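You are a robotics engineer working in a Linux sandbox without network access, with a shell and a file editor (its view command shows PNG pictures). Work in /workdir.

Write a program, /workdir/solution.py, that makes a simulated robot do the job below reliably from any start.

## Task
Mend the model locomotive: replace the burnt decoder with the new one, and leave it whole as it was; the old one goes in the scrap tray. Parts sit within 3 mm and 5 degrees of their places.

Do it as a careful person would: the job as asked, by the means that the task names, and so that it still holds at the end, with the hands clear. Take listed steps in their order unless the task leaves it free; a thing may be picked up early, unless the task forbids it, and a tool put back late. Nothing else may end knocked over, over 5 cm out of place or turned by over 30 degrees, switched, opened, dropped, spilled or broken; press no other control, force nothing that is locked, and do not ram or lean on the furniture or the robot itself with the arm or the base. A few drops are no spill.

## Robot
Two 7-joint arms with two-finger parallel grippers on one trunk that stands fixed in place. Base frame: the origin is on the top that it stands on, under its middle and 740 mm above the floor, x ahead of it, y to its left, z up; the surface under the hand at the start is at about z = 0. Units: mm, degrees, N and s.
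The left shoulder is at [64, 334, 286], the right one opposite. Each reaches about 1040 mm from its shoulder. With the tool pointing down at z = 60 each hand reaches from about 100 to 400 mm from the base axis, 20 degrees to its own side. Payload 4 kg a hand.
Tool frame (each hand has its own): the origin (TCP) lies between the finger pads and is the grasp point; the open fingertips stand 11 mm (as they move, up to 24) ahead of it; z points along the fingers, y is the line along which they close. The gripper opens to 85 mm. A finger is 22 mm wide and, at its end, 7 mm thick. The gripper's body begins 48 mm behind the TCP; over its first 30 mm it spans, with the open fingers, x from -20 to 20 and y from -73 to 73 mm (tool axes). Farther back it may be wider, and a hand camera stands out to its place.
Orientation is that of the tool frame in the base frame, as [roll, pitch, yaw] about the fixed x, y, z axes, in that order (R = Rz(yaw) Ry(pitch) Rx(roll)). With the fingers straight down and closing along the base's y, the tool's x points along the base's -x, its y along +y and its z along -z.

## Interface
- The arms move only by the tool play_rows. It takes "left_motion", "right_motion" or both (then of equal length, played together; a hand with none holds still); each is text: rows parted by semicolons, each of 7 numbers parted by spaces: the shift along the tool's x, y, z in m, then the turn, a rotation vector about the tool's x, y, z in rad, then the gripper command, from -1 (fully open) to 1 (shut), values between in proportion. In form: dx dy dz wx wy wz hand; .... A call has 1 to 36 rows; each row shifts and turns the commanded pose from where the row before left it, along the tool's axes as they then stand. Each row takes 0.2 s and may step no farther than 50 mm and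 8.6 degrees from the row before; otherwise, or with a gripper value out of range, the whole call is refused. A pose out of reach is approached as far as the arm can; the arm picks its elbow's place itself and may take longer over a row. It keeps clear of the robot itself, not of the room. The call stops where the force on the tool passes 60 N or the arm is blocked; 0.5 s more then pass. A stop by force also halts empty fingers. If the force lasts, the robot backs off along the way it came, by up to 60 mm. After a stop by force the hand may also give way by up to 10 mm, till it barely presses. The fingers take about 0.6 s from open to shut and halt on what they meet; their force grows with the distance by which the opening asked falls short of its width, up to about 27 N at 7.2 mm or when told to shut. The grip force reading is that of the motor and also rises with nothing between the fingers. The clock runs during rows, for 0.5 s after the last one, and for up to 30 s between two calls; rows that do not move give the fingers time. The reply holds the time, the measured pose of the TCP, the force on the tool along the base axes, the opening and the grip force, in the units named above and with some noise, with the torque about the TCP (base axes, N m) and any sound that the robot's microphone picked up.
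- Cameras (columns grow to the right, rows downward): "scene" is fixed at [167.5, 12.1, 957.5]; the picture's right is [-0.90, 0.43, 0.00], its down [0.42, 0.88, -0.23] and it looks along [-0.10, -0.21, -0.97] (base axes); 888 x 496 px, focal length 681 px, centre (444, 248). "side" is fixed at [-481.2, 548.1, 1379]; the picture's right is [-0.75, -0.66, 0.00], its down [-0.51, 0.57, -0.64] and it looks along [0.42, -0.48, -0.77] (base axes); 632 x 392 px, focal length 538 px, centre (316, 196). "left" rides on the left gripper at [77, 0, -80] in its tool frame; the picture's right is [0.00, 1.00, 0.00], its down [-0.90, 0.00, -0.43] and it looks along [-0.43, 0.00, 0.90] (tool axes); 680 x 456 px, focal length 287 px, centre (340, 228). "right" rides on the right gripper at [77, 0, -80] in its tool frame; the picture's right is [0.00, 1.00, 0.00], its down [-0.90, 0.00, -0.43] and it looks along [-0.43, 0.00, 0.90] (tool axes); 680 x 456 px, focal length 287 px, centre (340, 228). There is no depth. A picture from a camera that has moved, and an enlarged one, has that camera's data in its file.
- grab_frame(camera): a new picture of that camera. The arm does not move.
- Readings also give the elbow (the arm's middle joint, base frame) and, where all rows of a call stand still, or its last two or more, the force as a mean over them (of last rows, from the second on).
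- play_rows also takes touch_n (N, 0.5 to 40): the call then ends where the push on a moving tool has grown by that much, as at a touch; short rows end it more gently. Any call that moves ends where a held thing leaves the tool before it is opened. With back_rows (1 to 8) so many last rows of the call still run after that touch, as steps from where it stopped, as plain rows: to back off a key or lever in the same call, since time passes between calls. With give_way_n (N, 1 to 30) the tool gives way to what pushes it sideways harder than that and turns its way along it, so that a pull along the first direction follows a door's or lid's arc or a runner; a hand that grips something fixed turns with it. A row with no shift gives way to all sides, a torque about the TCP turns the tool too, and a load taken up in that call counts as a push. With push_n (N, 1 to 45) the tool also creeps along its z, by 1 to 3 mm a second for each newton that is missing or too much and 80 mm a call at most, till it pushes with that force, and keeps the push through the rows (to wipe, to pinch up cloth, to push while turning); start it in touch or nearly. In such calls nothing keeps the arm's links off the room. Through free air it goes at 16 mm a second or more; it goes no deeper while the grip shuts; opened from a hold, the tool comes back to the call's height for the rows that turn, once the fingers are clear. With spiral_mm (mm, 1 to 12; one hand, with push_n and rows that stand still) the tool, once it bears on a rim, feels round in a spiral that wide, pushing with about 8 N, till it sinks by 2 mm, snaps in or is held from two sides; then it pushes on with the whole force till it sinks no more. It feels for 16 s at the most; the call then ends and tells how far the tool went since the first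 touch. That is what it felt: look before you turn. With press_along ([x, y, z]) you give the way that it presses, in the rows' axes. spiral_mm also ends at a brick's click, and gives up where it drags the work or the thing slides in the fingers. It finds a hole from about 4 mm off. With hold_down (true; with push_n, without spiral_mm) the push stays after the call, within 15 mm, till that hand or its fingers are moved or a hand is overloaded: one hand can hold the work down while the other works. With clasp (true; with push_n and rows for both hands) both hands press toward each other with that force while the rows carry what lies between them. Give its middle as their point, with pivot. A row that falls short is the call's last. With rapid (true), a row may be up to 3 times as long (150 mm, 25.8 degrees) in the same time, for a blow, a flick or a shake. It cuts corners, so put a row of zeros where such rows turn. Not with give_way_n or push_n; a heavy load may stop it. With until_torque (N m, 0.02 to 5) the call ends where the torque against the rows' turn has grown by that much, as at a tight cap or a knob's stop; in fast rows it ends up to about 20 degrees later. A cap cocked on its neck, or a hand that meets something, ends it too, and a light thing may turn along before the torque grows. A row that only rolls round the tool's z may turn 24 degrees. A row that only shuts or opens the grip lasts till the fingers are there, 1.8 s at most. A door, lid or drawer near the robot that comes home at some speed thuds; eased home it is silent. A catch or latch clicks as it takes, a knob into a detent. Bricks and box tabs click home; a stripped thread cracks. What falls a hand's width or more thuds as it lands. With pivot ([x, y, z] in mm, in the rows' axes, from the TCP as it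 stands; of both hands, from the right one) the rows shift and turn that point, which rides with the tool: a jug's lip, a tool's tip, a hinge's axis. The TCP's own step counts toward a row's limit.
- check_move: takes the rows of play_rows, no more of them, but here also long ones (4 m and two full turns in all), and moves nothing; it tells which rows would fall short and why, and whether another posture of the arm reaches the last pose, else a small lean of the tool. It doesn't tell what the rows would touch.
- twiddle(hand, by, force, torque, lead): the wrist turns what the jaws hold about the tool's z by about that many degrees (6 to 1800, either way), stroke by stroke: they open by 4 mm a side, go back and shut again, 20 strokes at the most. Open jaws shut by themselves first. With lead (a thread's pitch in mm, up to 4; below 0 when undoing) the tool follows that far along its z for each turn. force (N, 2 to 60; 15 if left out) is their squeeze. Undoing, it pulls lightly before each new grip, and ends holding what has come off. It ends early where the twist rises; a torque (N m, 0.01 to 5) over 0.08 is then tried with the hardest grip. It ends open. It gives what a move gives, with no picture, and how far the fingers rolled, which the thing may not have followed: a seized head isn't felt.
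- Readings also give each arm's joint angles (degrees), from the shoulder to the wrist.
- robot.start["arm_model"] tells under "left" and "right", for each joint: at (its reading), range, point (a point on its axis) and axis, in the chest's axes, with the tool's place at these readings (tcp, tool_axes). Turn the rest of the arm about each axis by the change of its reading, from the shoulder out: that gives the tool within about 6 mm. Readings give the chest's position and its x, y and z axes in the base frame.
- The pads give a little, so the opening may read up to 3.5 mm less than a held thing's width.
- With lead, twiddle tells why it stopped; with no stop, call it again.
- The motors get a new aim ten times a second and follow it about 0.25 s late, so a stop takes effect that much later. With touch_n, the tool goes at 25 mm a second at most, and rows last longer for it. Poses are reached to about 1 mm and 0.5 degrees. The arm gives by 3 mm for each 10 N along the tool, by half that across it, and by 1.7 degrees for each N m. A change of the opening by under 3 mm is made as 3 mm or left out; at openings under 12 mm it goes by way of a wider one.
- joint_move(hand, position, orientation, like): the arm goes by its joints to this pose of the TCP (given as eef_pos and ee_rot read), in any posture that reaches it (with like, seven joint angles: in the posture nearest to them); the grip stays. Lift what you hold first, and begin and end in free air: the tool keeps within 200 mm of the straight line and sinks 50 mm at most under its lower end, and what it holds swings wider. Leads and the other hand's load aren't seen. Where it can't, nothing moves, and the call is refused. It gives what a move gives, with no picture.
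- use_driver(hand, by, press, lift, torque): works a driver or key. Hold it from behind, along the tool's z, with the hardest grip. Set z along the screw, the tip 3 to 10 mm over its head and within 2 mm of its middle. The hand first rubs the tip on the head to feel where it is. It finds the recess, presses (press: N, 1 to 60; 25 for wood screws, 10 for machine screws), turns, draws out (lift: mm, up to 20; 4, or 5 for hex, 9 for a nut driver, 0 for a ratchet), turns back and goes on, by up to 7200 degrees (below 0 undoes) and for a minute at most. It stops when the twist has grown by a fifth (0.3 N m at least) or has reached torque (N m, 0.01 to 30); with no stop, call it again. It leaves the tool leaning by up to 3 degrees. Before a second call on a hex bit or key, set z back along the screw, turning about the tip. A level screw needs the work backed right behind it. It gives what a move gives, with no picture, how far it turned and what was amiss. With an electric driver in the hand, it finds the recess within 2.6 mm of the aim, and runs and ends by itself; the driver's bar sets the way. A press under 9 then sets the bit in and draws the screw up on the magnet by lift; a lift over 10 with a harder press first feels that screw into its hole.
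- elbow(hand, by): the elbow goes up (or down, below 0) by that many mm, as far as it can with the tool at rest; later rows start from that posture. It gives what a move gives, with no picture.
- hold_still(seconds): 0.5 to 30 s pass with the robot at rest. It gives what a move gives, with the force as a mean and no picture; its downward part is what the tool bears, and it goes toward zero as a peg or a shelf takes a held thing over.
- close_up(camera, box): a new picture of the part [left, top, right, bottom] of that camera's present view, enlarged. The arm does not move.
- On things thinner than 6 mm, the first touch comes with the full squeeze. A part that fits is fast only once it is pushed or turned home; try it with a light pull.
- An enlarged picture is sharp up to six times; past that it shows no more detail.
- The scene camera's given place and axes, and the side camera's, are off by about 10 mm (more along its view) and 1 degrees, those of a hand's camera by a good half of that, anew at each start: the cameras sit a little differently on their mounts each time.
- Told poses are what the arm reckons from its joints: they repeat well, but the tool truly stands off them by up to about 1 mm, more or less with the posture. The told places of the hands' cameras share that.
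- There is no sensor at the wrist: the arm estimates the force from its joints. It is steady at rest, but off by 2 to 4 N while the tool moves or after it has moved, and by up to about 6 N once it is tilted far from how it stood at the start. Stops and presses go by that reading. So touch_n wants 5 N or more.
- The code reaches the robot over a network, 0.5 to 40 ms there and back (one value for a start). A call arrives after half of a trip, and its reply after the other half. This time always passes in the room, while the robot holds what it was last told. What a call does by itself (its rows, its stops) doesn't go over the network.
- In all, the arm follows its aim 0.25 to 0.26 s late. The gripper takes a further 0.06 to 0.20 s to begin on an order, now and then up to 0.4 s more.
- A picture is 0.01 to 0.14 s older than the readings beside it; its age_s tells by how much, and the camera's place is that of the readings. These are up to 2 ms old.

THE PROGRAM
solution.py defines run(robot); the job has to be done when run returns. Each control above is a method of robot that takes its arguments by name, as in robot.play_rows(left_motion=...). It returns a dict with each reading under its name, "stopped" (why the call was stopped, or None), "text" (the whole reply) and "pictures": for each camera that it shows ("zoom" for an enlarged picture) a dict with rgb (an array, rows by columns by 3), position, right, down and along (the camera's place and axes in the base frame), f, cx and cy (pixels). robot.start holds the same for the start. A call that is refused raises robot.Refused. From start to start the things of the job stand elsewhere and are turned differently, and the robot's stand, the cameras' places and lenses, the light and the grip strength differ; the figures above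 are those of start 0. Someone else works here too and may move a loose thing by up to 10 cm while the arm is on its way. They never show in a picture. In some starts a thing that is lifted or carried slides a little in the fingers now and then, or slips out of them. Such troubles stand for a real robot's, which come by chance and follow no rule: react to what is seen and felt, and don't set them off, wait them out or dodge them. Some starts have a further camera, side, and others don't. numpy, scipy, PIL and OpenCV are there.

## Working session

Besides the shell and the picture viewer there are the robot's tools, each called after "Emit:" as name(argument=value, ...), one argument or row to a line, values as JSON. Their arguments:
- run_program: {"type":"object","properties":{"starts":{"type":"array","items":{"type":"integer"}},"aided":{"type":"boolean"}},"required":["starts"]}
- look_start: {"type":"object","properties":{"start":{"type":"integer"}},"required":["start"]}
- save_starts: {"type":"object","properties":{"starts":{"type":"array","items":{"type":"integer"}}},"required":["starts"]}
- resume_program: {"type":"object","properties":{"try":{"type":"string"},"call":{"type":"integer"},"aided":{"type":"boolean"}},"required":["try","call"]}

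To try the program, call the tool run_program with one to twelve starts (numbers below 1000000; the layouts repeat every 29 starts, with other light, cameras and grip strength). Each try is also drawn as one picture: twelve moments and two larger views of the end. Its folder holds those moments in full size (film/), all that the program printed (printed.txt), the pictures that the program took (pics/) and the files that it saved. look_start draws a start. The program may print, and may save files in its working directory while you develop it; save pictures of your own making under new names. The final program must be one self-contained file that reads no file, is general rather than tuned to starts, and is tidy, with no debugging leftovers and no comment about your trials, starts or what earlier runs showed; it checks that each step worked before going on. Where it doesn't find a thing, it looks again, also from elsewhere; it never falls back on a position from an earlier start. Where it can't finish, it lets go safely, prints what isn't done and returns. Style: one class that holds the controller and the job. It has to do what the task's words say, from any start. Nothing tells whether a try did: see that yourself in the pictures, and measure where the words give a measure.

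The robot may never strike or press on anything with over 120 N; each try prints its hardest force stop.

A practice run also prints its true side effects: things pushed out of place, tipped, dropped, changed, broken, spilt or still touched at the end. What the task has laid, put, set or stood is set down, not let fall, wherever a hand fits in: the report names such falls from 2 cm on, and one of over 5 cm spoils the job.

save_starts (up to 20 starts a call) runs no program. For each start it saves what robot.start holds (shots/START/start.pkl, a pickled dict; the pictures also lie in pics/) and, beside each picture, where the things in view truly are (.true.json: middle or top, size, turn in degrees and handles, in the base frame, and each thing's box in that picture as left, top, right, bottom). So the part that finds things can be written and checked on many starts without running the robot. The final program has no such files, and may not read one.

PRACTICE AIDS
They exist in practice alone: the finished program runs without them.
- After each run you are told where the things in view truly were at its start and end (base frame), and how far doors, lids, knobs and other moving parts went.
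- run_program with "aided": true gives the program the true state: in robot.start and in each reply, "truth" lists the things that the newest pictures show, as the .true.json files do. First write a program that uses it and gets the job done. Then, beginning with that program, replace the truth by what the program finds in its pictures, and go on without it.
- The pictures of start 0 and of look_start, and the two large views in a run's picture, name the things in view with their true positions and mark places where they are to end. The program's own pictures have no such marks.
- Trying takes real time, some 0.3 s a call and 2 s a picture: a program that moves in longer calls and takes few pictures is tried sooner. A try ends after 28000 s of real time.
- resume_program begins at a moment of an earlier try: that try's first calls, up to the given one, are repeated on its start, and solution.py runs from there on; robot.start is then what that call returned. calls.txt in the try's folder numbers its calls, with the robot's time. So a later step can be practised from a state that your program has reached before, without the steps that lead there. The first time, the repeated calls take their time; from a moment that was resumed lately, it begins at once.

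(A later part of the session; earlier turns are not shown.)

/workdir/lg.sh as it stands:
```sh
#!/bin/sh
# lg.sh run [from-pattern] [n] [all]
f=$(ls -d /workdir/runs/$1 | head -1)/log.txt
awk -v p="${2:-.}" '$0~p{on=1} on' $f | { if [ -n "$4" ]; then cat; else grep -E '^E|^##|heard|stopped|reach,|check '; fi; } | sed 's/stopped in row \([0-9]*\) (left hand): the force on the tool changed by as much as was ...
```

Emit:
run_program(
  starts=[246,225,226,227,228,229,230,231],
  aided=true,
)

```text
start 246: the program ran to its end; ended at 422 s after 277 calls; force stops 0; side effects: none; picture: runs/054_start246/film.png
truly, at the start (base frame, mm): new decoder middle [42.0, -239.0, 10.0], turned 141.0 degrees; locomotive shell middle [180.0, -220.0, 79.0], turned -90.0 degrees; scrap top [81.0, -107.0, 4.0], turned -1.0 degrees; locomotive leaflet middle [381.0, -215.0, 133.0], turned -87.0 degrees; locomotive chassis middle [180.0, -220.0, 46.0], turned -90.0 degrees
truly, at the end (base frame, mm): new decoder middle [180.0, -240.0, 64.0], turned -91.0 degrees; locomotive shell middle [180.0, -220.0, 79.0], turned -91.0 degrees; burnt decoder middle [83.0, -109.0, 14.0], turned -91.0 degrees; scrap top [81.0, -107.0, 4.0], turned -1.0 degrees; locomotive chassis middle [180.0, -220.0, 46.0], turned -91.0 degrees; locomotive leaflet middle [381.0, -215.0, 133.0], turned -87.0 degrees; antistatic pad middle [160.0, -55.0, 6.0], turned -90.0 degrees; scrap tray middle [81.0, -107.0, 11.0], turned -1.0 degrees; blue plug middle [179.0, 80.0, 7.0], turned -90.0 degrees
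Setback: the new decoder is not where it was
calls 277 checks 83 pics 54 sim 422 real 985 cpu 105

start 225: the program ran to its end; ended at 304 s after 220 calls; force stops 0; side effects: none; picture: runs/054_start225/film.png
truly, at the start (base frame, mm): new decoder middle [258.0, -261.0, 10.0], turned -153.0 degrees; locomotive shell middle [180.0, -220.0, 79.0], turned -90.0 degrees; scrap top [63.0, -139.0, 4.0], turned 158.0 degrees; locomotive leaflet middle [415.0, -234.0, 133.0], turned -95.0 degrees; locomotive chassis middle [180.0, -220.0, 46.0], turned -90.0 degrees; wiring chart middle [469.0, 295.0, 145.0], turned -90.0 degrees
truly, at the end (base frame, mm): new decoder middle [180.0, -239.0, 64.0], turned -89.0 degrees; locomotive shell middle [180.0, -219.0, 79.0], turned -89.0 degrees; burnt decoder middle [64.0, -140.0, 14.0], turned 8.0 degrees; scrap top [63.0, -139.0, 4.0], turned 158.0 degrees; locomotive chassis middle [180.0, -219.0, 46.0], turned -89.0 degrees; antistatic pad middle [160.0, -55.0, 6.0], turned -90.0 degrees; scrap tray middle [63.0, -139.0, 11.0], turned 158.0 degrees; locomotive leaflet middle [415.0, -234.0, 133.0], turned -95.0 degrees; blue plug middle [179.0, 80.0, 7.0], turned -90.0 degrees
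calls 220 checks 66 pics 48 sim 304 real 780 cpu 79

start 226: the program ran to its end; ended at 263 s after 196 calls; force stops 0; side effects: none; picture: runs/054_start226/film.png
truly, at the start (base frame, mm): new decoder middle [226.0, -75.0, 10.0], turned -133.0 degrees; locomotive shell middle [180.0, -219.0, 79.0], turned -90.0 degrees; scrap top [74.0, -160.0, 4.0], turned -180.0 degrees; locomotive leaflet middle [387.0, -172.0, 133.0], turned -89.0 degrees; locomotive chassis middle [180.0, -220.0, 46.0], turned -90.0 degrees
truly, at the end (base frame, mm): new decoder middle [180.0, -240.0, 64.0], turned -90.0 degrees; locomotive shell middle [180.0, -220.0, 79.0], turned -90.0 degrees; burnt decoder middle [74.0, -159.0, 14.0], turned -60.0 degrees; scrap top [74.0, -160.0, 4.0], turned -180.0 degrees; locomotive chassis middle [180.0, -220.0, 46.0], turned -90.0 degrees; locomotive leaflet middle [387.0, -172.0, 133.0], turned -89.0 degrees; scrap tray middle [74.0, -160.0, 11.0], turned -180.0 degrees; antistatic pad middle [160.0, -55.0, 6.0], turned -90.0 degrees; blue plug middle [178.0, 80.0, 7.0], turned -90.0 degrees
calls 196 checks 57 pics 41 sim 263 real 681 cpu 59

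start 227: the program ran to its end; ended at 449 s after 299 calls; force stops 0; side effects: none; picture: runs/054_start227/film.png
truly, at the start (base frame, mm): new decoder middle [86.0, -48.0, 10.0], turned -37.0 degrees; locomotive shell middle [180.0, -219.0, 79.0], turned -90.0 degrees; scrap top [67.0, -150.0, 4.0], turned 176.0 degrees; locomotive leaflet middle [343.0, -166.0, 133.0], turned -89.0 degrees; locomotive chassis middle [180.0, -220.0, 46.0], turned -90.0 degrees; scrap tray middle [67.0, -150.0, 11.0], turned 176.0 degrees
truly, at the end (base frame, mm): locomotive shell middle [180.0, -221.0, 79.0], turned -89.0 degrees; burnt decoder middle [69.0, -150.0, 14.0], turned -63.0 degrees; scrap top [67.0, -150.0, 4.0], turned 176.0 degrees; locomotive leaflet middle [343.0, -166.0, 133.0], turned -89.0 degrees; locomotive chassis middle [180.0, -221.0, 46.0], turned -89.0 degrees; antistatic pad middle [160.0, -55.0, 6.0], turned -90.0 degrees; scrap tray middle [67.0, -150.0, 11.0], turned 176.0 degrees; blue plug middle [178.0, 80.0, 7.0], turned -90.0 degrees
Setback: the new decoder is not where it was
Setback: there was no room to take the new decoder
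Setback: there was no room to take the new decoder
calls 299 checks 95 pics 55 sim 449 real 1016 cpu 151

start 228: the program ran to its end; ended at 273 s after 198 calls; force stops 0; side effects: none; picture: runs/054_start228/film.png
truly, at the start (base frame, mm): new decoder middle [250.0, -215.0, 10.0], turned -155.0 degrees; locomotive shell middle [180.0, -220.0, 79.0], turned -90.0 degrees; scrap top [93.0, -227.0, 4.0], turned -3.0 degrees; locomotive leaflet middle [398.0, -195.0, 133.0], turned -92.0 degrees; locomotive chassis middle [180.0, -220.0, 46.0], turned -90.0 degrees
truly, at the end (base frame, mm): new decoder middle [179.0, -241.0, 64.0], turned -91.0 degrees; locomotive shell middle [180.0, -221.0, 79.0], turned -91.0 degrees; burnt decoder middle [94.0, -228.0, 14.0], turned 27.0 degrees; scrap top [93.0, -227.0, 4.0], turned -3.0 degrees; locomotive chassis middle [180.0, -221.0, 46.0], turned -91.0 degrees; locomotive leaflet middle [398.0, -195.0, 133.0], turned -92.0 degrees; antistatic pad middle [160.0, -55.0, 6.0], turned -90.0 degrees; scrap tray middle [93.0, -227.0, 11.0], turned -3.0 degrees; blue plug middle [179.0, 80.0, 7.0], turned -90.0 degrees
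calls 198 checks 60 pics 41 sim 273 real 683 cpu 66

start 229: the program ran to its end; ended at 283 s after 199 calls; force stops 0; side effects: none; picture: runs/054_start229/film.png
truly, at the start (base frame, mm): new decoder middle [260.0, -33.0, 10.0], turned -150.0 degrees; locomotive shell middle [180.0, -219.0, 79.0], turned -90.0 degrees; scrap top [83.0, -209.0, 4.0], turned -54.0 degrees; locomotive leaflet middle [386.0, -294.0, 133.0], turned -94.0 degrees; wiring chart middle [469.0, 295.0, 145.0], turned -90.0 degrees
truly, at the end (base frame, mm): new decoder middle [179.0, -238.0, 64.0], turned -90.0 degrees; locomotive shell middle [179.0, -218.0, 79.0], turned -90.0 degrees; burnt decoder middle [84.0, -209.0, 14.0], turned 36.0 degrees; scrap top [83.0, -209.0, 4.0], turned -54.0 degrees; locomotive chassis middle [179.0, -219.0, 46.0], turned -90.0 degrees; antistatic pad middle [160.0, -55.0, 6.0], turned -90.0 degrees; scrap tray middle [83.0, -209.0, 11.0], turned -54.0 degrees; locomotive leaflet middle [386.0, -294.0, 133.0], turned -94.0 degrees; blue plug middle [178.0, 80.0, 7.0], turned -90.0 degrees
calls 199 checks 59 pics 42 sim 283 real 679 cpu 71

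start 230: the program ran to its end; ended at 272 s after 192 calls; force stops 0; side effects: none; picture: runs/054_start230/film.png
truly, at the start (base frame, mm): new decoder middle [214.0, -71.0, 10.0], turned -116.0 degrees; locomotive shell middle [180.0, -220.0, 79.0], turned -90.0 degrees; scrap top [80.0, -220.0, 4.0], turned 159.0 degrees; locomotive leaflet middle [390.0, -240.0, 133.0], turned -84.0 degrees; locomotive chassis middle [180.0, -220.0, 46.0], turned -90.0 degrees; scrap tray middle [80.0, -220.0, 11.0], turned 159.0 degrees
truly, at the end (base frame, mm): new decoder middle [180.0, -241.0, 64.0], turned -91.0 degrees; locomotive shell middle [180.0, -221.0, 79.0], turned -91.0 degrees; burnt decoder middle [84.0, -212.0, 14.0], turned 40.0 degrees; scrap top [80.0, -220.0, 4.0], turned 159.0 degrees; locomotive chassis middle [180.0, -221.0, 46.0], turned -91.0 degrees; locomotive leaflet middle [390.0, -240.0, 133.0], turned -84.0 degrees; antistatic pad middle [160.0, -55.0, 6.0], turned -90.0 degrees; scrap tray middle [80.0, -220.0, 11.0], turned 159.0 degrees; blue plug middle [179.0, 80.0, 7.0], turned -90.0 degrees
calls 192 checks 57 pics 42 sim 272 real 667 cpu 65

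start 231: the program ran to its end; ended at 287 s after 204 calls; force stops 0; side effects: none; picture: runs/054_start231/film.png
truly, at the start (base frame, mm): new decoder middle [162.0, 26.0, 10.0], turned -159.0 degrees; locomotive shell middle [180.0, -220.0, 79.0], turned -90.0 degrees; scrap top [87.0, -230.0, 4.0], turned -176.0 degrees; locomotive leaflet middle [345.0, -223.0, 133.0], turned -95.0 degrees; locomotive chassis middle [180.0, -220.0, 46.0], turned -90.0 degrees
truly, at the end (base frame, mm): new decoder middle [180.0, -240.0, 64.0], turned -90.0 degrees; locomotive shell middle [180.0, -219.0, 79.0], turned -90.0 degrees; burnt decoder middle [88.0, -222.0, 14.0], turned 124.0 degrees; scrap top [87.0, -230.0, 4.0], turned -176.0 degrees; locomotive chassis middle [180.0, -220.0, 46.0], turned -90.0 degrees; locomotive leaflet middle [345.0, -223.0, 133.0], turned -95.0 degrees; antistatic pad middle [160.0, -55.0, 6.0], turned -90.0 degrees; scrap tray middle [87.0, -230.0, 11.0], turned -176.0 degrees; blue plug middle [179.0, 80.0, 7.0], turned -90.0 degrees
calls 204 checks 61 pics 41 sim 287 real 730 cpu 67
```

```bash
cd /workdir && for d in runs/054_*; do echo "$d $(grep -c '## Done' $d/log.txt) snaps $(grep -c snap $d/log.txt)"; done; ./lg.sh '054_start227' 'Done: putting the burnt' 60
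```

```text
runs/054_start225 6 snaps 2
runs/054_start226 6 snaps 2
runs/054_start227 6 snaps 2
runs/054_start228 6 snaps 2
runs/054_start229 6 snaps 2
runs/054_start230 6 snaps 2
runs/054_start231 6 snaps 2
runs/054_start246 6 snaps 2
## Done: putting the burnt in the scrap tray
E21 search new [87.0 -47.0 10.9 -0.8 -0.1 -36.9] v[21, 22] like 0.86 cpu 4 tr[86, -48, 10] y-37.0 t0
## pick new w18 tool [90 -49 33 179 10 -37]
E22 track new [85.4 -49.1 10.9 -0.8 -0.1 -36.6] v[23] share 0.01 tr[55, -51, 9] y-35.0 t90
## Setback: the new is not where it was
E23 search new [56.1 -51.4 10.5 -93.0 -1.1 -35.2] v[24, 25] like 0.75 cpu 12 tr[55, -51, 9] y-35.0 t90
E24 search new [55.9 -51.3 10.2 -90.7 0.4 -35.3] v[26, 27] like 0.85 cpu 4 tr[55, -51, 9] y-35.0 t90
143   t208 p13 [60.6 -52.1 44.1] [-179.7 20.2 -44.8] F[1.7 0.2 1.5] w0.0 T5 TOUCH row 9
## Setback: there was no room to take the new
E25 search new [70.0 -73.5 10.1 -90.3 -0.0 -35.8] v[28, 29] like 0.82 cpu 11 tr[69, -74, 9] y-35.0 t90
169   t256 p13 [71.5 -77.3 44.2] [179.9 19.9 -74.9] F[1.8 0.7 1.8] w0.0 T5 TOUCH row 10
## Setback: there was no room to take the new
E26 search new [101.3 -84.7 10.1 -91.0 0.1 -35.4] v[30, 31] like 0.79 cpu 11 tr[100, -85, 9] y-35.0 t90
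186   check row 16, 17, 18 (row 16: joint 4 at its end (1 is at the shoulder); short by 58.0 mm and 0.0 degrees
## pick new w30 tool [109 -74 28 180 -31 -125]
E27 track new [101.2 -84.5 9.3 -89.7 -0.7 -35.2] v[32] share 0.61 tr[100, -85, 9] y-35.0 t90
E28 track new [101.5 -84.6 8.8 -88.7 -1.3 -35.5] v[33] share 0.57 tr[100, -85, 9] y-35.0 t90
E29 grip new [102.2 -84.8 39.6 -85.3 -3.2 -37.7] v[34] in hand [1.9 -0.8 21.2 -56.5 0.6 -87.2] tr[101, -86, 39] y-36.0 t90
202   check row 5, 6, 7 (row 5: joint 4 at its end (1 is at the shoulder); short by 12.0 mm and 36.0 degrees
E30 grip new [-8.1 -219.7 43.6 -41.9 -0.1 -75.1] v[35] in hand [1.9 -0.6 21.2 -56.5 0.7 -87.2] tr[-9, -220, 42] y-72.0 t46
E31 search new [-8.1 -220.1 7.8 -42.7 -1.3 -73.3] v[36] like 0.79 cpu 2 tr[-10, -221, 8] y-72.0 t41
214   check row 5, 6, 7 (row 5: the arm would meet the robot's body; short by 129.0 mm and 34.0 degrees ALT
## pick new w30 tool [6 -216 28 -178 -43 -165]
E32 track new [-9.0 -220.4 7.2 -42.8 -1.1 -71.8] v[37] share 0.95 tr[-10, -221, 8] y-72.0 t41
E33 track new [-9.1 -220.2 7.3 -42.8 -1.1 -72] v[38] share 0.94 tr[-10, -221, 8] y-72.0 t41
E34 grip new [-8.4 -220.6 36.9 -46.2 -1.7 -72.8] v[39] in hand [-2.5 -0.3 24.4 -3.3 0.1 -88.8] tr[-9, -221, 39] y-73.0 t45
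E35 board chassis [181.5 -219.5 50.9 0.3 -0.0 -89.6] v[40] share 1.00 tr[180, -220, 46] y-90.0 t0
E36 grip new [198.3 -240.2 123.0 -0.4 0.1 -90.4] v[41] in hand [-2.5 -0.3 24.4 -3.3 0.1 -88.8] tr[196, -240, 124] y-89.0 t1
E37 grip new [182.4 -240.3 90.8 0.2 0.2 -89.7] v[42] in hand [-2.5 -0.2 24.5 -3.3 0.2 -88.8] tr[180, -240, 92] y-89.0 t2
238   t362 p11 [177.8 -240.4 94.5] [179.7 3.6 -178.6] F[1.0 0.2 2.3] w30.0 T6 TOUCH row 10
239   t369 p3 [178.4 -241.0 87] [-179.5 3.6 -178.6] F[0.7 -1.0 1.3] w30.0  the left tool went since the first touch: [0.8, -0.7, -7.3] | heard: snap | stopped in row 3 (left h
E38 search new [181.4 -240.9 64.3 1.4 -0.2 -89] v[43, 44] like 0.84 cpu 4 tr[180, -241, 64] y-89.0 t1
E39 board chassis [181.3 -220.6 51.3 -0.0 0.3 -89.3] v[43, 44] share 0.82 tr[180, -221, 46] y-89.0 t0
## Done: plugging the new in
E40 search shell [143.2 28.2 0.8 -0.3 -0.3 -0.2] v[45, 46] like 0.91 cpu 4 tr[142, 27, 29] y0.0 t0
## pick shell w38 tool [146 28 27 180 -0 -0]
E41 track shell [143.7 27.9 0.4 0.1 -0.1 -0.2] v[47] share 0.92 tr[142, 27, 29] y0.0 t0
E42 track shell [143.7 27.8 0.1 0.1 0.0 -0] v[48] share 0.93 tr[142, 27, 29] y0.0 t0
E43 grip shell [143.7 27.7 30.7 0.1 0.1 0] v[49] in hand [-2.6 -0.1 26.7 0.0 -0.1 0.2] tr[142, 27, 59] y0.0 t0
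E44 board chassis [181.2 -220.2 50.1 0.1 0.1 -89.2] v[50] share 1.00 tr[180, -221, 46] y-89.0 t0
E45 grip shell [180.7 -146.6 111.8 -0.1 0.6 -89] v[51] in hand [-3.8 -1.0 27.1 0.0 -0.4 0.2] tr[180, -147, 140] y-89.0 t0
E46 grip shell [181.6 -219.4 80.6 0.0 0.0 -88.9] v[52] in hand [-3.9 -1.0 27.0 0.0 -0.3 0.1] tr[180, -219, 109] y-89.0 t0
285   t433 p12 [180.2 -224.5 77.7] [180.0 -0.1 -88.8] F[-0.6 3.7 18.4] w38.0 T30 heard: snap
E47 search shell [181.3 -220.7 51.2 0.3 0.3 -89.1] v[53, 54] like 0.91 cpu 2 tr[180, -221, 79] y-89.0 t0
## Done: putting the shell back on
```

```bash
cd /workdir && ./lg.sh '054_start246' 'Done: putting the burnt' 45
```

```text
## Done: putting the burnt in the scrap tray
E21 search new [41.7 -241.7 9.4 -0.9 0.5 141.3] v[21] like 0.89 cpu 2 tr[42, -239, 10] y141.0 t0
108   check row 8 (row 8: the arm would meet the other arm; short by 27.0 mm and 0.0 degrees ALT
109   check row 8 (row 8: the arm would meet the other arm; short by 27.0 mm and 0.0 degrees ALT
   ... 4 checks
## pick new w18 tool [36 -238 30 179 21 141]
E22 track new [41.7 -240.9 10.4 -0.3 -0.0 141.6] v[22] share 0.99 tr[42, -239, 10] y141.0 t0
E23 track new [41.7 -241.0 10.3 0.2 0.3 141.5] v[23] share 0.98 tr[42, -239, 10] y141.0 t0
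E24 grip new [40.8 -242.1 41.0 0.4 0.4 141.6] v[24] in hand [1.3 -1.2 21.7 0.2 19.8 -0.1] tr[41, -240, 41] y142.0 t1
130   check row 5, 6, 7 (row 5: the arm would meet the other arm; short by 18.0 mm and 0.0 degrees ALT
131   check row 5, 6, 7 (row 5: the arm would meet the other arm; short by 18.0 mm and 0.0 degrees ALT
E25 grip new [87.2 -203.1 44.8 -0.1 0.0 134.8] v[25] in hand [1.1 -1.2 21.6 0.2 19.8 -0.1] tr[88, -201, 44] y135.0 t0
E26 search new [87.5 -203.3 9.7 -0.0 -0.0 134.6] v[26, 27] like 0.88 cpu 5 tr[88, -201, 10] y135.0 t0
## pick new w18 tool [85 -201 32 180 10 135]
E27 track new [87.5 -203.3 9.7 -0.0 -0.0 134.6] v[28] share 0.00 tr[36, -206, 8] y140.0 t41
## Setback: the new is not where it was
E28 search new [22.0 -188.5 18.9 -41.7 10.7 -50.2] v[29, 30] like 0.42 cpu 9 tr[36, -206, 8] y140.0 t41
E29 search new [37.9 -206.4 7.3 -12.7 1.1 138.7] v[31, 32, 33] like 0.74 cpu 15 tr[36, -206, 8] y140.0 t41
E30 search new [34.9 -208.4 7.7 42.5 0.9 140.1] v[34, 35] like 0.89 cpu 4 tr[36, -206, 8] y140.0 t41
## pick new w30 tool [41 -201 29 -179 -23 -130]
E31 track new [35.3 -207.8 7.7 41.9 0.3 140.2] v[36] share 0.86 tr[36, -206, 8] y140.0 t41
E32 track new [35.3 -207.9 7.5 41.5 -0.0 140.2] v[37] share 0.93 tr[36, -206, 8] y140.0 t41
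E33 grip new [35.8 -207.5 36.8 40.9 -0.1 140.4] v[38] in hand [-1.1 -0.4 24.1 19.4 0.1 89.9] tr[36, -206, 39] y140.0 t41
E34 board chassis [180.5 -221.7 51.1 -0.9 -0.0 -90.1] v[39] share 0.94 tr[180, -220, 46] y-90.0 t0
E35 grip new [163.5 -243.5 125.2 0.2 -0.7 -89.7] v[40] in hand [-1.8 1.0 23.8 19.9 0.5 89.3] tr[165, -242, 126] y-91.0 t0
E36 grip new [180.7 -242.0 92.5 -1.0 -0.0 -90.1] v[41] in hand [-2.0 0.5 23.6 19.9 0.6 89.1] tr[183, -240, 93] y-91.0 t2
213   t338 p11 [191.6 -241.6 91.5] [-179.8 20.9 -1] F[0.3 0.5 0.5] w30.1 T6 TOUCH row 10
214   t344 p3 [188.4 -240.7 84.4] [179.8 21.6 -0.5] F[0.3 0.0 0.7] w30.1  the left tool went since the first touch: [-3.4, 1.1, -7.1] | heard: snap | stopped in row 3 (left ha
E37 search new [179.4 -242.0 64.7 -3.1 -0.8 -90] v[42, 43] like 0.89 cpu 4 tr[180, -240, 64] y-91.0 t2
E38 board chassis [179.4 -221.6 50.7 -0.3 -0.6 -90.4] v[42, 43] share 0.88 tr[180, -220, 46] y-91.0 t0
## Done: plugging the new in
E39 search shell [143.6 26.1 -0.0 0.4 0.0 -0.1] v[44, 45] like 0.90 cpu 4 tr[143, 28, 29] y0.0 t0
## pick shell w38 tool [147 26 26 -180 0 -0]
E40 track shell [143.7 25.9 -0.2 -0.1 0.1 -0] v[46] share 0.87 tr[143, 28, 29] y0.0 t0
E41 track shell [143.5 26.1 -0.2 -0.2 0.2 -0.1] v[47] share 0.92 tr[143, 28, 29] y0.0 t0
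E42 grip shell [143.2 26.2 30.2 -0.1 0.2 -0.2] v[48] in hand [-3.1 0.3 26.7 0.0 0.2 0.1] tr[143, 27, 59] y0.0 t0
E43 board chassis [179.7 -221.6 49.5 0.0 0.2 -90.7] v[49] share 1.00 tr[180, -220, 46] y-91.0 t0
E44 grip shell [178.9 -151.2 112.2 -0.2 -0.5 -90.4] v[50] in hand [-1.9 -0.2 26.4 0.1 -0.0 0.1] tr[179, -149, 141] y-90.0 t1
E45 grip shell [179.3 -221.4 80.3 -0.2 0.2 -91] v[51] in hand [-2.0 -0.1 26.4 0.2 -0.0 0.2] tr[179, -219, 109] y-91.0 t0
263   t405 p13 [179.5 -223.3 77.1] [179.9 0.3 -90.8] F[0.1 6.3 23.9] w38.1 T30 heard: snap
E46 search shell [179.6 -221.8 50.7 0.4 -0.0 -90.8] v[52, 53] like 0.93 cpu 2 tr[180, -220, 79] y-91.0 t0
## Done: putting the shell back on
```

Emit:
run_program(
  starts=[232,233,234,235,236,237,238,239],
  aided=true,
)

```text
start 232: the program ran to its end; ended at 349 s after 240 calls; force stops 0; side effects: none; picture: runs/055_start232/film.png
truly, at the start (base frame, mm): new decoder middle [272.0, -247.0, 10.0], turned 47.0 degrees; locomotive shell middle [180.0, -219.0, 79.0], turned -90.0 degrees; scrap top [91.0, -194.0, 4.0], turned 78.0 degrees; locomotive leaflet middle [407.0, -227.0, 133.0], turned -88.0 degrees; locomotive chassis middle [180.0, -220.0, 46.0], turned -90.0 degrees; scrap tray middle [91.0, -194.0, 11.0], turned 78.0 degrees
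truly, at the end (base frame, mm): new decoder middle [180.0, -241.0, 64.0], turned -90.0 degrees; locomotive shell middle [180.0, -221.0, 79.0], turned -90.0 degrees; burnt decoder middle [93.0, -194.0, 14.0], turned -42.0 degrees; scrap top [91.0, -194.0, 4.0], turned 78.0 degrees; locomotive chassis middle [180.0, -221.0, 46.0], turned -90.0 degrees; locomotive leaflet middle [407.0, -227.0, 133.0], turned -88.0 degrees; scrap tray middle [91.0, -194.0, 11.0], turned 78.0 degrees; antistatic pad middle [160.0, -55.0, 6.0], turned -90.0 degrees; blue plug middle [178.0, 80.0, 7.0], turned -90.0 degrees
Setback: stopped in row 6 (left hand): the held thing left the tool; the commanded pose is now the measured one
calls 240 checks 68 pics 50 sim 349 real 606 cpu 99

start 233: the program ran to its end; ended at 301 s after 188 calls; force stops 0; side effects: none; picture: runs/055_start233/film.png
truly, at the start (base frame, mm): new decoder middle [127.0, 38.0, 10.0], turned -121.0 degrees; locomotive shell middle [180.0, -220.0, 79.0], turned -90.0 degrees; scrap top [74.0, -190.0, 4.0], turned -6.0 degrees; locomotive leaflet middle [380.0, -165.0, 133.0], turned -80.0 degrees; locomotive chassis middle [180.0, -220.0, 46.0], turned -90.0 degrees; wiring chart middle [469.0, 295.0, 145.0], turned -90.0 degrees; scrap tray middle [74.0, -190.0, 11.0], turned -6.0 degrees
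truly, at the end (base frame, mm): new decoder middle [180.0, -239.0, 64.0], turned -91.0 degrees; locomotive shell middle [180.0, -219.0, 79.0], turned -91.0 degrees; burnt decoder middle [76.0, -191.0, 14.0], turned -156.0 degrees; scrap top [74.0, -190.0, 4.0], turned -6.0 degrees; locomotive chassis middle [180.0, -220.0, 46.0], turned -91.0 degrees; locomotive leaflet middle [380.0, -165.0, 133.0], turned -80.0 degrees; antistatic pad middle [160.0, -55.0, 6.0], turned -90.0 degrees; scrap tray middle [74.0, -190.0, 11.0], turned -6.0 degrees; blue plug middle [179.0, 80.0, 7.0], turned -90.0 degrees
calls 188 checks 57 pics 41 sim 301 real 555 cpu 96

start 234: the program ran to its end; ended at 289 s after 195 calls; force stops 0; side effects: none; picture: runs/055_start234/film.png
truly, at the start (base frame, mm): new decoder middle [249.0, -224.0, 10.0], turned 11.0 degrees; locomotive shell middle [180.0, -220.0, 79.0], turned -90.0 degrees; scrap top [68.0, -166.0, 4.0], turned -37.0 degrees; locomotive leaflet middle [397.0, -226.0, 133.0], turned -90.0 degrees; wiring chart middle [469.0, 295.0, 145.0], turned -90.0 degrees
truly, at the end (base frame, mm): locomotive shell middle [179.0, -219.0, 79.0], turned -90.0 degrees; burnt decoder middle [69.0, -168.0, 14.0], turned -37.0 degrees; scrap top [68.0, -166.0, 4.0], turned -37.0 degrees; locomotive chassis middle [179.0, -220.0, 46.0], turned -90.0 degrees; locomotive leaflet middle [397.0, -226.0, 133.0], turned -90.0 degrees; antistatic pad middle [160.0, -55.0, 6.0], turned -90.0 degrees; scrap tray middle [68.0, -166.0, 11.0], turned -37.0 degrees; blue plug middle [179.0, 80.0, 7.0], turned -90.0 degrees
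calls 195 checks 57 pics 43 sim 289 real 521 cpu 90

start 235: the program ran to its end; ended at 302 s after 198 calls; force stops 0; side effects: none; picture: runs/055_start235/film.png
truly, at the start (base frame, mm): new decoder middle [257.0, -24.0, 10.0], turned 34.0 degrees; locomotive shell middle [180.0, -219.0, 79.0], turned -90.0 degrees; scrap top [81.0, -152.0, 4.0], turned -1.0 degrees; locomotive leaflet middle [406.0, -279.0, 133.0], turned -83.0 degrees; locomotive chassis middle [180.0, -220.0, 46.0], turned -90.0 degrees; scrap tray middle [81.0, -152.0, 11.0], turned -1.0 degrees; antistatic pad middle [160.0, -55.0, 6.0], turned -90.0 degrees
truly, at the end (base frame, mm): new decoder middle [180.0, -240.0, 64.0], turned -90.0 degrees; locomotive shell middle [180.0, -220.0, 79.0], turned -90.0 degrees; burnt decoder middle [82.0, -153.0, 14.0], turned -60.0 degrees; scrap top [81.0, -152.0, 4.0], turned -1.0 degrees; locomotive chassis middle [180.0, -221.0, 46.0], turned -90.0 degrees; scrap tray middle [81.0, -152.0, 11.0], turned -1.0 degrees; antistatic pad middle [160.0, -55.0, 6.0], turned -90.0 degrees; locomotive leaflet middle [406.0, -279.0, 133.0], turned -83.0 degrees; blue plug middle [178.0, 80.0, 7.0], turned -90.0 degrees
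calls 198 checks 57 pics 42 sim 302 real 551 cpu 98

start 236: the program ran to its end; ended at 383 s after 255 calls; force stops 0; side effects: none; picture: runs/055_start236/film.png
truly, at the start (base frame, mm): new decoder middle [280.0, -278.0, 10.0], turned 179.0 degrees; locomotive shell middle [180.0, -220.0, 79.0], turned -90.0 degrees; scrap top [68.0, -123.0, 4.0], turned 95.0 degrees; locomotive leaflet middle [429.0, -170.0, 133.0], turned -90.0 degrees; wiring chart middle [469.0, 295.0, 145.0], turned -90.0 degrees; locomotive chassis middle [180.0, -220.0, 46.0], turned -90.0 degrees
truly, at the end (base frame, mm): new decoder middle [180.0, -240.0, 64.0], turned -91.0 degrees; locomotive shell middle [180.0, -219.0, 79.0], turned -91.0 degrees; burnt decoder middle [69.0, -124.0, 14.0], turned -84.0 degrees; scrap top [68.0, -123.0, 4.0], turned 95.0 degrees; locomotive chassis middle [180.0, -220.0, 46.0], turned -91.0 degrees; antistatic pad middle [160.0, -55.0, 6.0], turned -90.0 degrees; scrap tray middle [68.0, -123.0, 11.0], turned 95.0 degrees; locomotive leaflet middle [429.0, -170.0, 133.0], turned -90.0 degrees; blue plug middle [179.0, 80.0, 7.0], turned -90.0 degrees
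Setback: the new decoder is not where it was
calls 255 checks 79 pics 56 sim 383 real 664 cpu 137

start 237: the program ran to its end; ended at 535 s after 324 calls; force stops 0; side effects: none; picture: runs/055_start237/film.png
truly, at the start (base frame, mm): new decoder middle [228.0, -9.0, 10.0], turned 64.0 degrees; locomotive shell middle [180.0, -220.0, 79.0], turned -90.0 degrees; scrap top [63.0, -155.0, 4.0], turned -120.0 degrees; locomotive leaflet middle [387.0, -288.0, 133.0], turned -95.0 degrees; locomotive chassis middle [180.0, -220.0, 46.0], turned -90.0 degrees; antistatic pad middle [160.0, -55.0, 6.0], turned -90.0 degrees; blue plug middle [179.0, 80.0, 7.0], turned -90.0 degrees; wiring chart middle [469.0, 295.0, 145.0], turned -90.0 degrees; blue plug middle [179.0, 138.0, 7.0], turned -90.0 degrees
truly, at the end (base frame, mm): new decoder middle [180.0, -241.0, 64.0], turned -90.0 degrees; locomotive shell middle [180.0, -220.0, 79.0], turned -91.0 degrees; burnt decoder middle [65.0, -156.0, 14.0], turned -119.0 degrees; scrap top [63.0, -155.0, 4.0], turned -120.0 degrees; locomotive chassis middle [180.0, -221.0, 46.0], turned -90.0 degrees; antistatic pad middle [160.0, -55.0, 6.0], turned -90.0 degrees; scrap tray middle [63.0, -155.0, 11.0], turned -120.0 degrees; locomotive leaflet middle [391.0, -282.0, 133.0], turned -94.0 degrees; blue plug middle [179.0, 80.0, 7.0], turned -90.0 degrees
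Setback: the arm fell short of its aim
Setback: the arm fell short of its aim
Setback: the new decoder is not where it was
Setback: there was no room to take the new decoder
Setback: there was no room to take the new decoder
Setback: the new decoder is not where it was
calls 324 checks 101 pics 62 sim 535 real 856 cpu 187

start 238: the program ran to its end; ended at 301 s after 196 calls; force stops 0; side effects: none; picture: runs/055_start238/film.png
truly, at the start (base frame, mm): new decoder middle [41.0, -241.0, 10.0], turned 47.0 degrees; locomotive shell middle [180.0, -220.0, 79.0], turned -90.0 degrees; scrap top [68.0, -113.0, 4.0], turned 84.0 degrees; locomotive leaflet middle [411.0, -259.0, 133.0], turned -86.0 degrees; locomotive chassis middle [180.0, -220.0, 46.0], turned -90.0 degrees; scrap tray middle [68.0, -113.0, 11.0], turned 84.0 degrees; antistatic pad middle [160.0, -55.0, 6.0], turned -90.0 degrees
truly, at the end (base frame, mm): new decoder middle [180.0, -240.0, 64.0], turned -91.0 degrees; locomotive shell middle [180.0, -219.0, 79.0], turned -91.0 degrees; burnt decoder middle [70.0, -113.0, 14.0], turned -96.0 degrees; scrap top [68.0, -113.0, 4.0], turned 84.0 degrees; locomotive chassis middle [180.0, -220.0, 46.0], turned -91.0 degrees; antistatic pad middle [160.0, -55.0, 6.0], turned -90.0 degrees; scrap tray middle [68.0, -113.0, 11.0], turned 84.0 degrees; locomotive leaflet middle [411.0, -259.0, 133.0], turned -86.0 degrees; blue plug middle [179.0, 80.0, 7.0], turned -90.0 degrees
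calls 196 checks 57 pics 40 sim 301 real 544 cpu 90

start 239: the program ran to its end; ended at 1129 s after 672 calls; force stops 0; side effects: none; picture: runs/055_start239/film.png
truly, at the start (base frame, mm): new decoder middle [179.0, 19.0, 10.0], turned -151.0 degrees; locomotive shell middle [180.0, -220.0, 79.0], turned -90.0 degrees; scrap top [66.0, -117.0, 4.0], turned -175.0 degrees; locomotive leaflet middle [331.0, -276.0, 133.0], turned -90.0 degrees
truly, at the end (base frame, mm): new decoder middle [179.0, -239.0, 64.0], turned -90.0 degrees; locomotive shell middle [47.0, -211.0, 29.0], turned -180.0 degrees; burnt decoder middle [67.0, -116.0, 14.0], turned -86.0 degrees; scrap top [66.0, -117.0, 4.0], turned -175.0 degrees; locomotive chassis middle [179.0, -219.0, 46.0], turned -90.0 degrees; scrap tray middle [66.0, -117.0, 11.0], turned -175.0 degrees; antistatic pad middle [160.0, -55.0, 6.0], turned -90.0 degrees; locomotive leaflet middle [331.0, -276.0, 133.0], turned -90.0 degrees; blue plug middle [179.0, 80.0, 7.0], turned -90.0 degrees; blue lead middle [65.0, 109.0, 3.0]; blue plug middle [179.0, 138.0, 7.0], turned -90.0 degrees; yellow plug middle [176.0, 204.0, 7.0], turned -90.0 degrees; yellow lead middle [65.0, 233.0, 3.0]; yellow plug middle [176.0, 262.0, 7.0], turned -90.0 degrees
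Setback: the shell has slid in the fingers
Setback: the arm fell short of its aim
Setback: the arm fell short of its aim
Setback: the shell could not be turned the right way
Setback: the shell could not be turned the right way
Setback: the shell could not be turned the right way
n play
    self.reading = self.ask('play_rows', **{hand + '_motion': self.rows(batch, hand, openings)}, **options)
                   ~~~~~~~~^^^^^^^^^^^^^^^^^^^^^^^^^^^^^^^^^^^^^^^^^^^^^^^^^^^^^^^^^^^^^^^^^^^^^^^^^^^^^^^^
  File "solution.py", line 309, in ask
    reply = getattr(self.robot, control)(**arguments)
  File "solution.py", line 1351, in call
    if _tm.time()-s.t0>1700: raise TimeoutError('watchdog')
                             ^^^^^^^^^^^^^^^^^^^^^^^^^^^^^^
TimeoutError: watchdog

calls 673 checks 199 pics 111 sim 1129 real 1706 cpu 384
```

```bash
cd /workdir && ./lg.sh '055_start239' 'Done: plugging' 100 | cut -c1-165
```

```text
## Done: plugging the new in
E30 search shell [23.8 -204.6 0.4 -0.0 -0.1 134.9] v[31, 32] like 0.91 cpu 4 tr[23, -205, 29] y135.0 t0
## pick shell w38 tool [22 -202 27 180 -0 135]
E31 track shell [23.5 -204.6 0.4 -0.1 0.0 134.9] v[33] share 0.91 tr[23, -205, 29] y135.0 t0
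E32 track shell [23.6 -204.5 0.2 0.1 0.1 135.1] v[34] share 1.00 tr[23, -205, 29] y135.0 t0
E33 grip shell [24.8 -204.2 30.5 0.5 0.2 134.9] v[35] in hand [-3.2 0.4 26.1 0.3 -0.3 0.1] tr[25, -204, 59] y135.0 t0
E34 board chassis [180.1 -219.3 49.6 0.1 0.1 -89.9] v[36] share 1.00 tr[179, -219, 46] y-90.0 t0
E35 grip shell [180.9 -152.8 97.3 -1.0 -30.3 -90.1] v[37] in hand [3.4 -0.4 39.9 -0.4 29.9 0.3] tr[180, -139, 115] y-90.0 t37
## Setback: the shell has slid in the fingers
## Setback: the arm fell short of its aim
181   check row 1, 2, 3, 4, 5, 6, 7, 8 (row 1: the arm would meet the other arm; short by 69.0 mm and 0.0 degrees ALT
182   check row 1, 2, 3, 4, 5, 6, 7, 8 (row 1: the arm would meet the other arm; short by 69.0 mm and 0.0 degrees ALT
## Setback: the arm fell short of its aim
E36 search shell [49.7 -212.4 0.4 -0.0 0.3 -179.3] v[38, 39] like 0.66 cpu 11 tr[49, -212, 29] y-179.0 t0
198   check row 3, 7, 8, 9 (row 3: the arm would meet the other arm; short by 6.0 mm and 0.0 degrees ALT
199   check row 5, 9, 10, 11 (row 5: the arm would meet the other arm; short by 6.0 mm and 0.0 degrees ALT
## pick shell w38 tool [-3 -213 34 180 10 -179]
E37 track shell [49.4 -212.4 0.1 0.0 0.2 -179.3] v[40] share 0.78 tr[49, -212, 29] y-179.0 t0
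E38 track shell [48.5 -212.5 0.1 -0.1 1.1 -179.2] v[41] share 0.82 tr[49, -212, 29] y-179.0 t0
E39 grip shell [50.3 -212.0 31.9 0.1 3.3 -179.5] v[42] in hand [-47.6 0.4 41.0 0.2 7.7 0.2] tr[49, -212, 58] y-180.0 t0
E40 grip shell [48.7 -211.7 33.0 -0.0 0.3 179.8] v[43] in hand [-47.6 0.4 40.9 0.2 7.7 0.2] tr[49, -212, 60] y180.0 t3
E41 search shell [48.2 -212.1 -0.3 0.2 0.0 179.7] v[44, 45] like 0.77 cpu 10 tr[48, -212, 29] y180.0 t0
237   check row 7, 8, 9 (row 7: the arm would meet the other arm; short by 4.0 mm and 0.0 degrees ALT
238   check row 9, 10, 11 (row 9: the arm would meet the other arm; short by 4.0 mm and 0.0 degrees ALT
## pick shell w38 tool [-4 -212 34 -180 10 180]
E42 track shell [48.4 -212.0 0.1 0.1 0.2 179.8] v[46] share 0.77 tr[48, -212, 29] y180.0 t0
E43 track shell [47.9 -211.8 0.2 0.0 1.1 179.9] v[47] share 0.83 tr[48, -212, 29] y180.0 t0
E44 grip shell [49.8 -211.3 31.5 0.1 3.2 179.5] v[48] in hand [-47.7 -0.1 41.1 0.2 7.8 0.7] tr[49, -211, 58] y179.0 t0
E45 grip shell [48.1 -211.3 33.0 0.0 -0.0 -179.8] v[49] in hand [-47.7 -0.0 41.1 0.2 7.7 0.7] tr[48, -211, 60] y-180.0 t3
E46 search shell [46.9 -211.6 -0.3 -0.3 -0.1 -179.5] v[50, 51] like 0.84 cpu 5 tr[47, -212, 29] y-180.0 t0
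275   check row 11, 12, 13 (row 11: the arm would meet the other arm; short by 7.0 mm and 0.0 degrees ALT
276   check row 11, 12, 13 (row 11: the arm would meet the other arm; short by 7.0 mm and 0.0 degrees ALT
## pick shell w38 tool [-5 -212 34 180 10 -180]
E47 track shell [47.3 -212.0 0.1 0.0 0.2 -179.5] v[52] share 0.79 tr[47, -212, 29] y-180.0 t0
E48 track shell [46.5 -211.7 0.2 -0.1 1.0 -179.4] v[53] share 0.81 tr[47, -212, 29] y-180.0 t0
E49 grip shell [49.1 -211.9 32.7 -0.2 4.0 -179.7] v[54] in hand [-49.1 0.0 39.8 0.4 6.9 0.4] tr[48, -212, 59] y-180.0 t0
E50 grip shell [47.5 -211.7 34.2 -0.4 0.1 -179.8] v[55] in hand [-49.1 0.0 39.9 0.4 6.8 0.3] tr[48, -212, 60] y-180.0 t4
E51 search shell [47.2 -211.9 0.6 0.2 -0.5 -179.8] v[56, 57] like 0.69 cpu 12 tr[47, -212, 29] y-180.0 t0
313   check row 7, 8, 9 (row 7: the arm would meet the other arm; short by 7.0 mm and 0.0 degrees ALT
314   check row 9, 10, 11 (row 9: the arm would meet the other arm; short by 7.0 mm and 0.0 degrees ALT
## pick shell w38 tool [-5 -212 35 -180 10 -180]
E52 track shell [47.3 -212.0 0.3 0.1 0.0 -179.7] v[58] share 0.79 tr[47, -212, 29] y-180.0 t0
E53 track shell [46.5 -211.9 0.1 -0.1 1.1 -179.6] v[59] share 0.87 tr[47, -212, 29] y-180.0 t0
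E54 grip shell [49.7 -211.3 31.6 -0.0 3.5 -179.9] v[60] in hand [-49.2 0.4 41.1 -0.2 7.7 0.2] tr[48, -211, 58] y-180.0 t0
E55 grip shell [48.2 -211.1 34.0 0.1 0.3 -179.9] v[61] in hand [-49.2 0.5 41.1 -0.1 7.7 0.2] tr[48, -211, 61] y-180.0 t3
## Setback: the shell could not be turned the right way
E56 search shell [47.2 -211.7 0.7 0.3 -0.4 179.7] v[62, 63] like 0.76 cpu 12 tr[47, -212, 29] y180.0 t0
356   check row 7, 8, 9 (row 7: the arm would meet the other arm; short by 10.0 mm and 0.0 degrees ALT
357   check row 9, 10, 11 (row 9: the arm would meet the other arm; short by 8.0 mm and 0.0 degrees ALT
   ... 4 checks
## pick shell w38 tool [-5 -211 35 -180 10 180]
E57 track shell [47.4 -212.2 0.3 0.1 0.1 179.9] v[64] share 0.78 tr[47, -212, 29] y180.0 t0
E58 track shell [46.5 -211.9 0.3 -0.1 1.1 -180] v[65] share 0.82 tr[47, -212, 29] y180.0 t0
E59 grip shell [49.0 -210.8 31.6 -0.1 3.2 179.6] v[66] in hand [-48.7 0.6 41.1 0.1 7.6 0.1] tr[48, -211, 58] y179.0 t0
E60 grip shell [48.0 -211.4 33.4 -0.2 0.0 -180] v[67] in hand [-48.6 0.6 41.2 0.1 7.6 0.1] tr[48, -212, 60] y180.0 t3
E61 search shell [46.7 -211.7 0.5 0.3 -0.6 179.7] v[68, 69] like 0.77 cpu 11 tr[47, -212, 29] y180.0 t0
398   check row 7, 8, 9 (row 7: the arm would meet the other arm; short by 11.0 mm and 0.0 degrees ALT
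399   check row 9, 10, 11 (row 9: the arm would meet the other arm; short by 10.0 mm and 0.0 degrees ALT
   ... 4 checks
## pick shell w38 tool [-5 -211 35 -180 9 180]
E62 track shell [46.9 -211.8 0.4 0.1 0.1 179.8] v[70] share 0.78 tr[47, -212, 29] y180.0 t0
E63 track shell [46.0 -211.5 0.1 -0.1 1.1 179.9] v[71] share 0.82 tr[47, -212, 29] y180.0 t0
E64 grip shell [49.0 -211.5 31.6 0.1 3.5 179.8] v[72] in hand [-48.7 -0.3 41.3 0.6 7.8 0.4] tr[48, -211, 58] y180.0 t0
E65 grip shell [47.3 -211.1 32.7 -0.3 0.1 -179.9] v[73] in hand [-48.7 -0.3 41.3 0.6 7.8 0.4] tr[48, -211, 60] y-180.0 t3
E66 search shell [46.8 -210.3 0.2 -0.1 -0.5 179.9] v[74, 75] like 0.77 cpu 10 tr[47, -211, 29] y180.0 t0
439   check row 7 (row 7: the arm would meet the other arm; short by 28.0 mm and 0.0 degrees ALT
440   check row 7 (row 7: the arm would meet the other arm; short by 28.0 mm and 0.0 degrees ALT
   ... 4 checks
## pick shell w38 tool [-5 -210 35 180 10 180]
E67 track shell [46.8 -210.5 0.2 0.0 0.1 179.9] v[76] share 0.79 tr[47, -211, 29] y180.0 t0
E68 track shell [46.1 -210.5 0.0 -0.1 1.1 -180] v[77] share 0.82 tr[47, -211, 29] y180.0 t0
E69 grip shell [48.7 -210.2 32.5 -0.0 3.9 179.9] v[78] in hand [-49.0 0.8 40.3 0.3 6.9 -0.1] tr[47, -210, 59] y180.0 t0
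E70 grip shell [47.7 -212.6 34.8 -0.1 -0.0 179.8] v[79] in hand [-49.0 0.8 40.3 0.3 6.9 -0.2] tr[48, -213, 61] y180.0 t4
E71 search shell [46.1 -212.8 0.3 0.2 -0.2 179.5] v[80, 81] like 0.77 cpu 11 tr[46, -213, 29] y180.0 t0
479   check row 7, 8, 9 (row 7: the arm would meet the other arm; short by 7.0 mm and 0.0 degrees ALT
480   check row 9, 10, 11 (row 9: the arm would meet the other arm; short by 7.0 mm and 0.0 degrees ALT
## pick shell w38 tool [-6 -212 35 -180 10 180]
E72 track shell [46.1 -212.9 0.2 0.1 0.2 179.6] v[82] share 0.79 tr[46, -213, 29] y180.0 t0
E73 track shell [45.0 -212.9 0.3 -0.1 1.1 179.7] v[83] share 0.82 tr[46, -213, 29] y180.0 t0
E74 grip shell [47.0 -212.4 33.1 0.0 4.3 179.5] v[84] in hand [-48.1 0.5 40.0 0.0 6.7 0.2] tr[46, -212, 58] y179.0 t0
E75 grip shell [48.2 -211.9 33.1 -0.2 -0.0 -179.8] v[85] in hand [-48.1 0.5 40.0 0.0 6.7 0.2] tr[50, -212, 53] y-180.0 t9
## Setback: the shell could not be turned the right way
E76 search shell [47.7 -211.5 0.5 0.0 -0.4 -179.9] v[86, 87] like 0.77 cpu 12 tr[48, -212, 29] y-180.0 t0
522   check row 7, 8, 9 (row 7: the arm would meet the other arm; short by 7.0 mm and 0.0 degrees ALT
523   check row 9, 10, 11 (row 9: the arm would meet the other arm; short by 7.0 mm and 0.0 degrees ALT
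## pick shell w38 tool [-4 -212 35 -180 10 -180]
E77 track shell [47.6 -211.7 0.3 0.1 0.1 -179.8] v[88] share 0.80 tr[48, -212, 29] y-180.0 t0
E78 track shell [47.0 -211.6 0.2 -0.0 1.1 -179.7] v[89] share 0.84 tr[48, -212, 29] y-180.0 t0
E79 grip shell [48.8 -211.5 31.7 -0.2 3.2 180] v[90] in hand [-47.4 0.3 40.9 -0.3 8.0 0.3] tr[47, -211, 59] y180.0 t0
E80 grip shell [47.8 -212.9 33.9 0.2 0.2 180] v[91] in hand [-47.4 0.3 40.9 -0.3 8.0 0.3] tr[48, -213, 61] y180.0 t3
E81 search shell [46.1 -213.2 0.9 0.2 -0.8 180] v[92, 93] like 0.75 cpu 11 tr[47, -213, 29] y-180.0 t0
561   check row 7, 8, 9 (row 7: the arm would meet the other arm; short by 7.0 mm and 0.0 degrees ALT
562   check row 9, 10, 11 (row 9: the arm would meet the other arm; short by 7.0 mm and 0.0 degrees ALT
## pick shell w38 tool [-6 -213 36 -180 9 -180]
E82 track shell [46.2 -213.4 0.4 0.1 -0.1 -179.8] v[94] share 0.80 tr[47, -213, 29] y-180.0 t0
E83 track shell [45.5 -213.2 0.1 -0.1 1.0 -179.8] v[95] share 0.82 tr[47, -213, 29] y-180.0 t0
E84 grip shell [47.7 -212.5 33.5 0.0 4.3 179.9] v[96] in hand [-48.2 0.2 39.8 0.1 6.6 0.2] tr[46, -212, 59] y180.0 t0
E85 grip shell [47.3 -211.7 32.7 -0.1 -0.2 179.8] v[97] in hand [-48.3 0.2 39.8 0.1 6.6 0.2] tr[48, -212, 58] y180.0 t5
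E86 search shell [46.2 -212.0 0.4 -0.1 -0.3 179.8] v[98, 99] like 0.83 cpu 5 tr[46, -212, 29] y180.0 t0
600   check row 11, 12, 13 (row 11: the arm would meet the other arm; short by 8.0 mm and 0.0 degrees ALT
```

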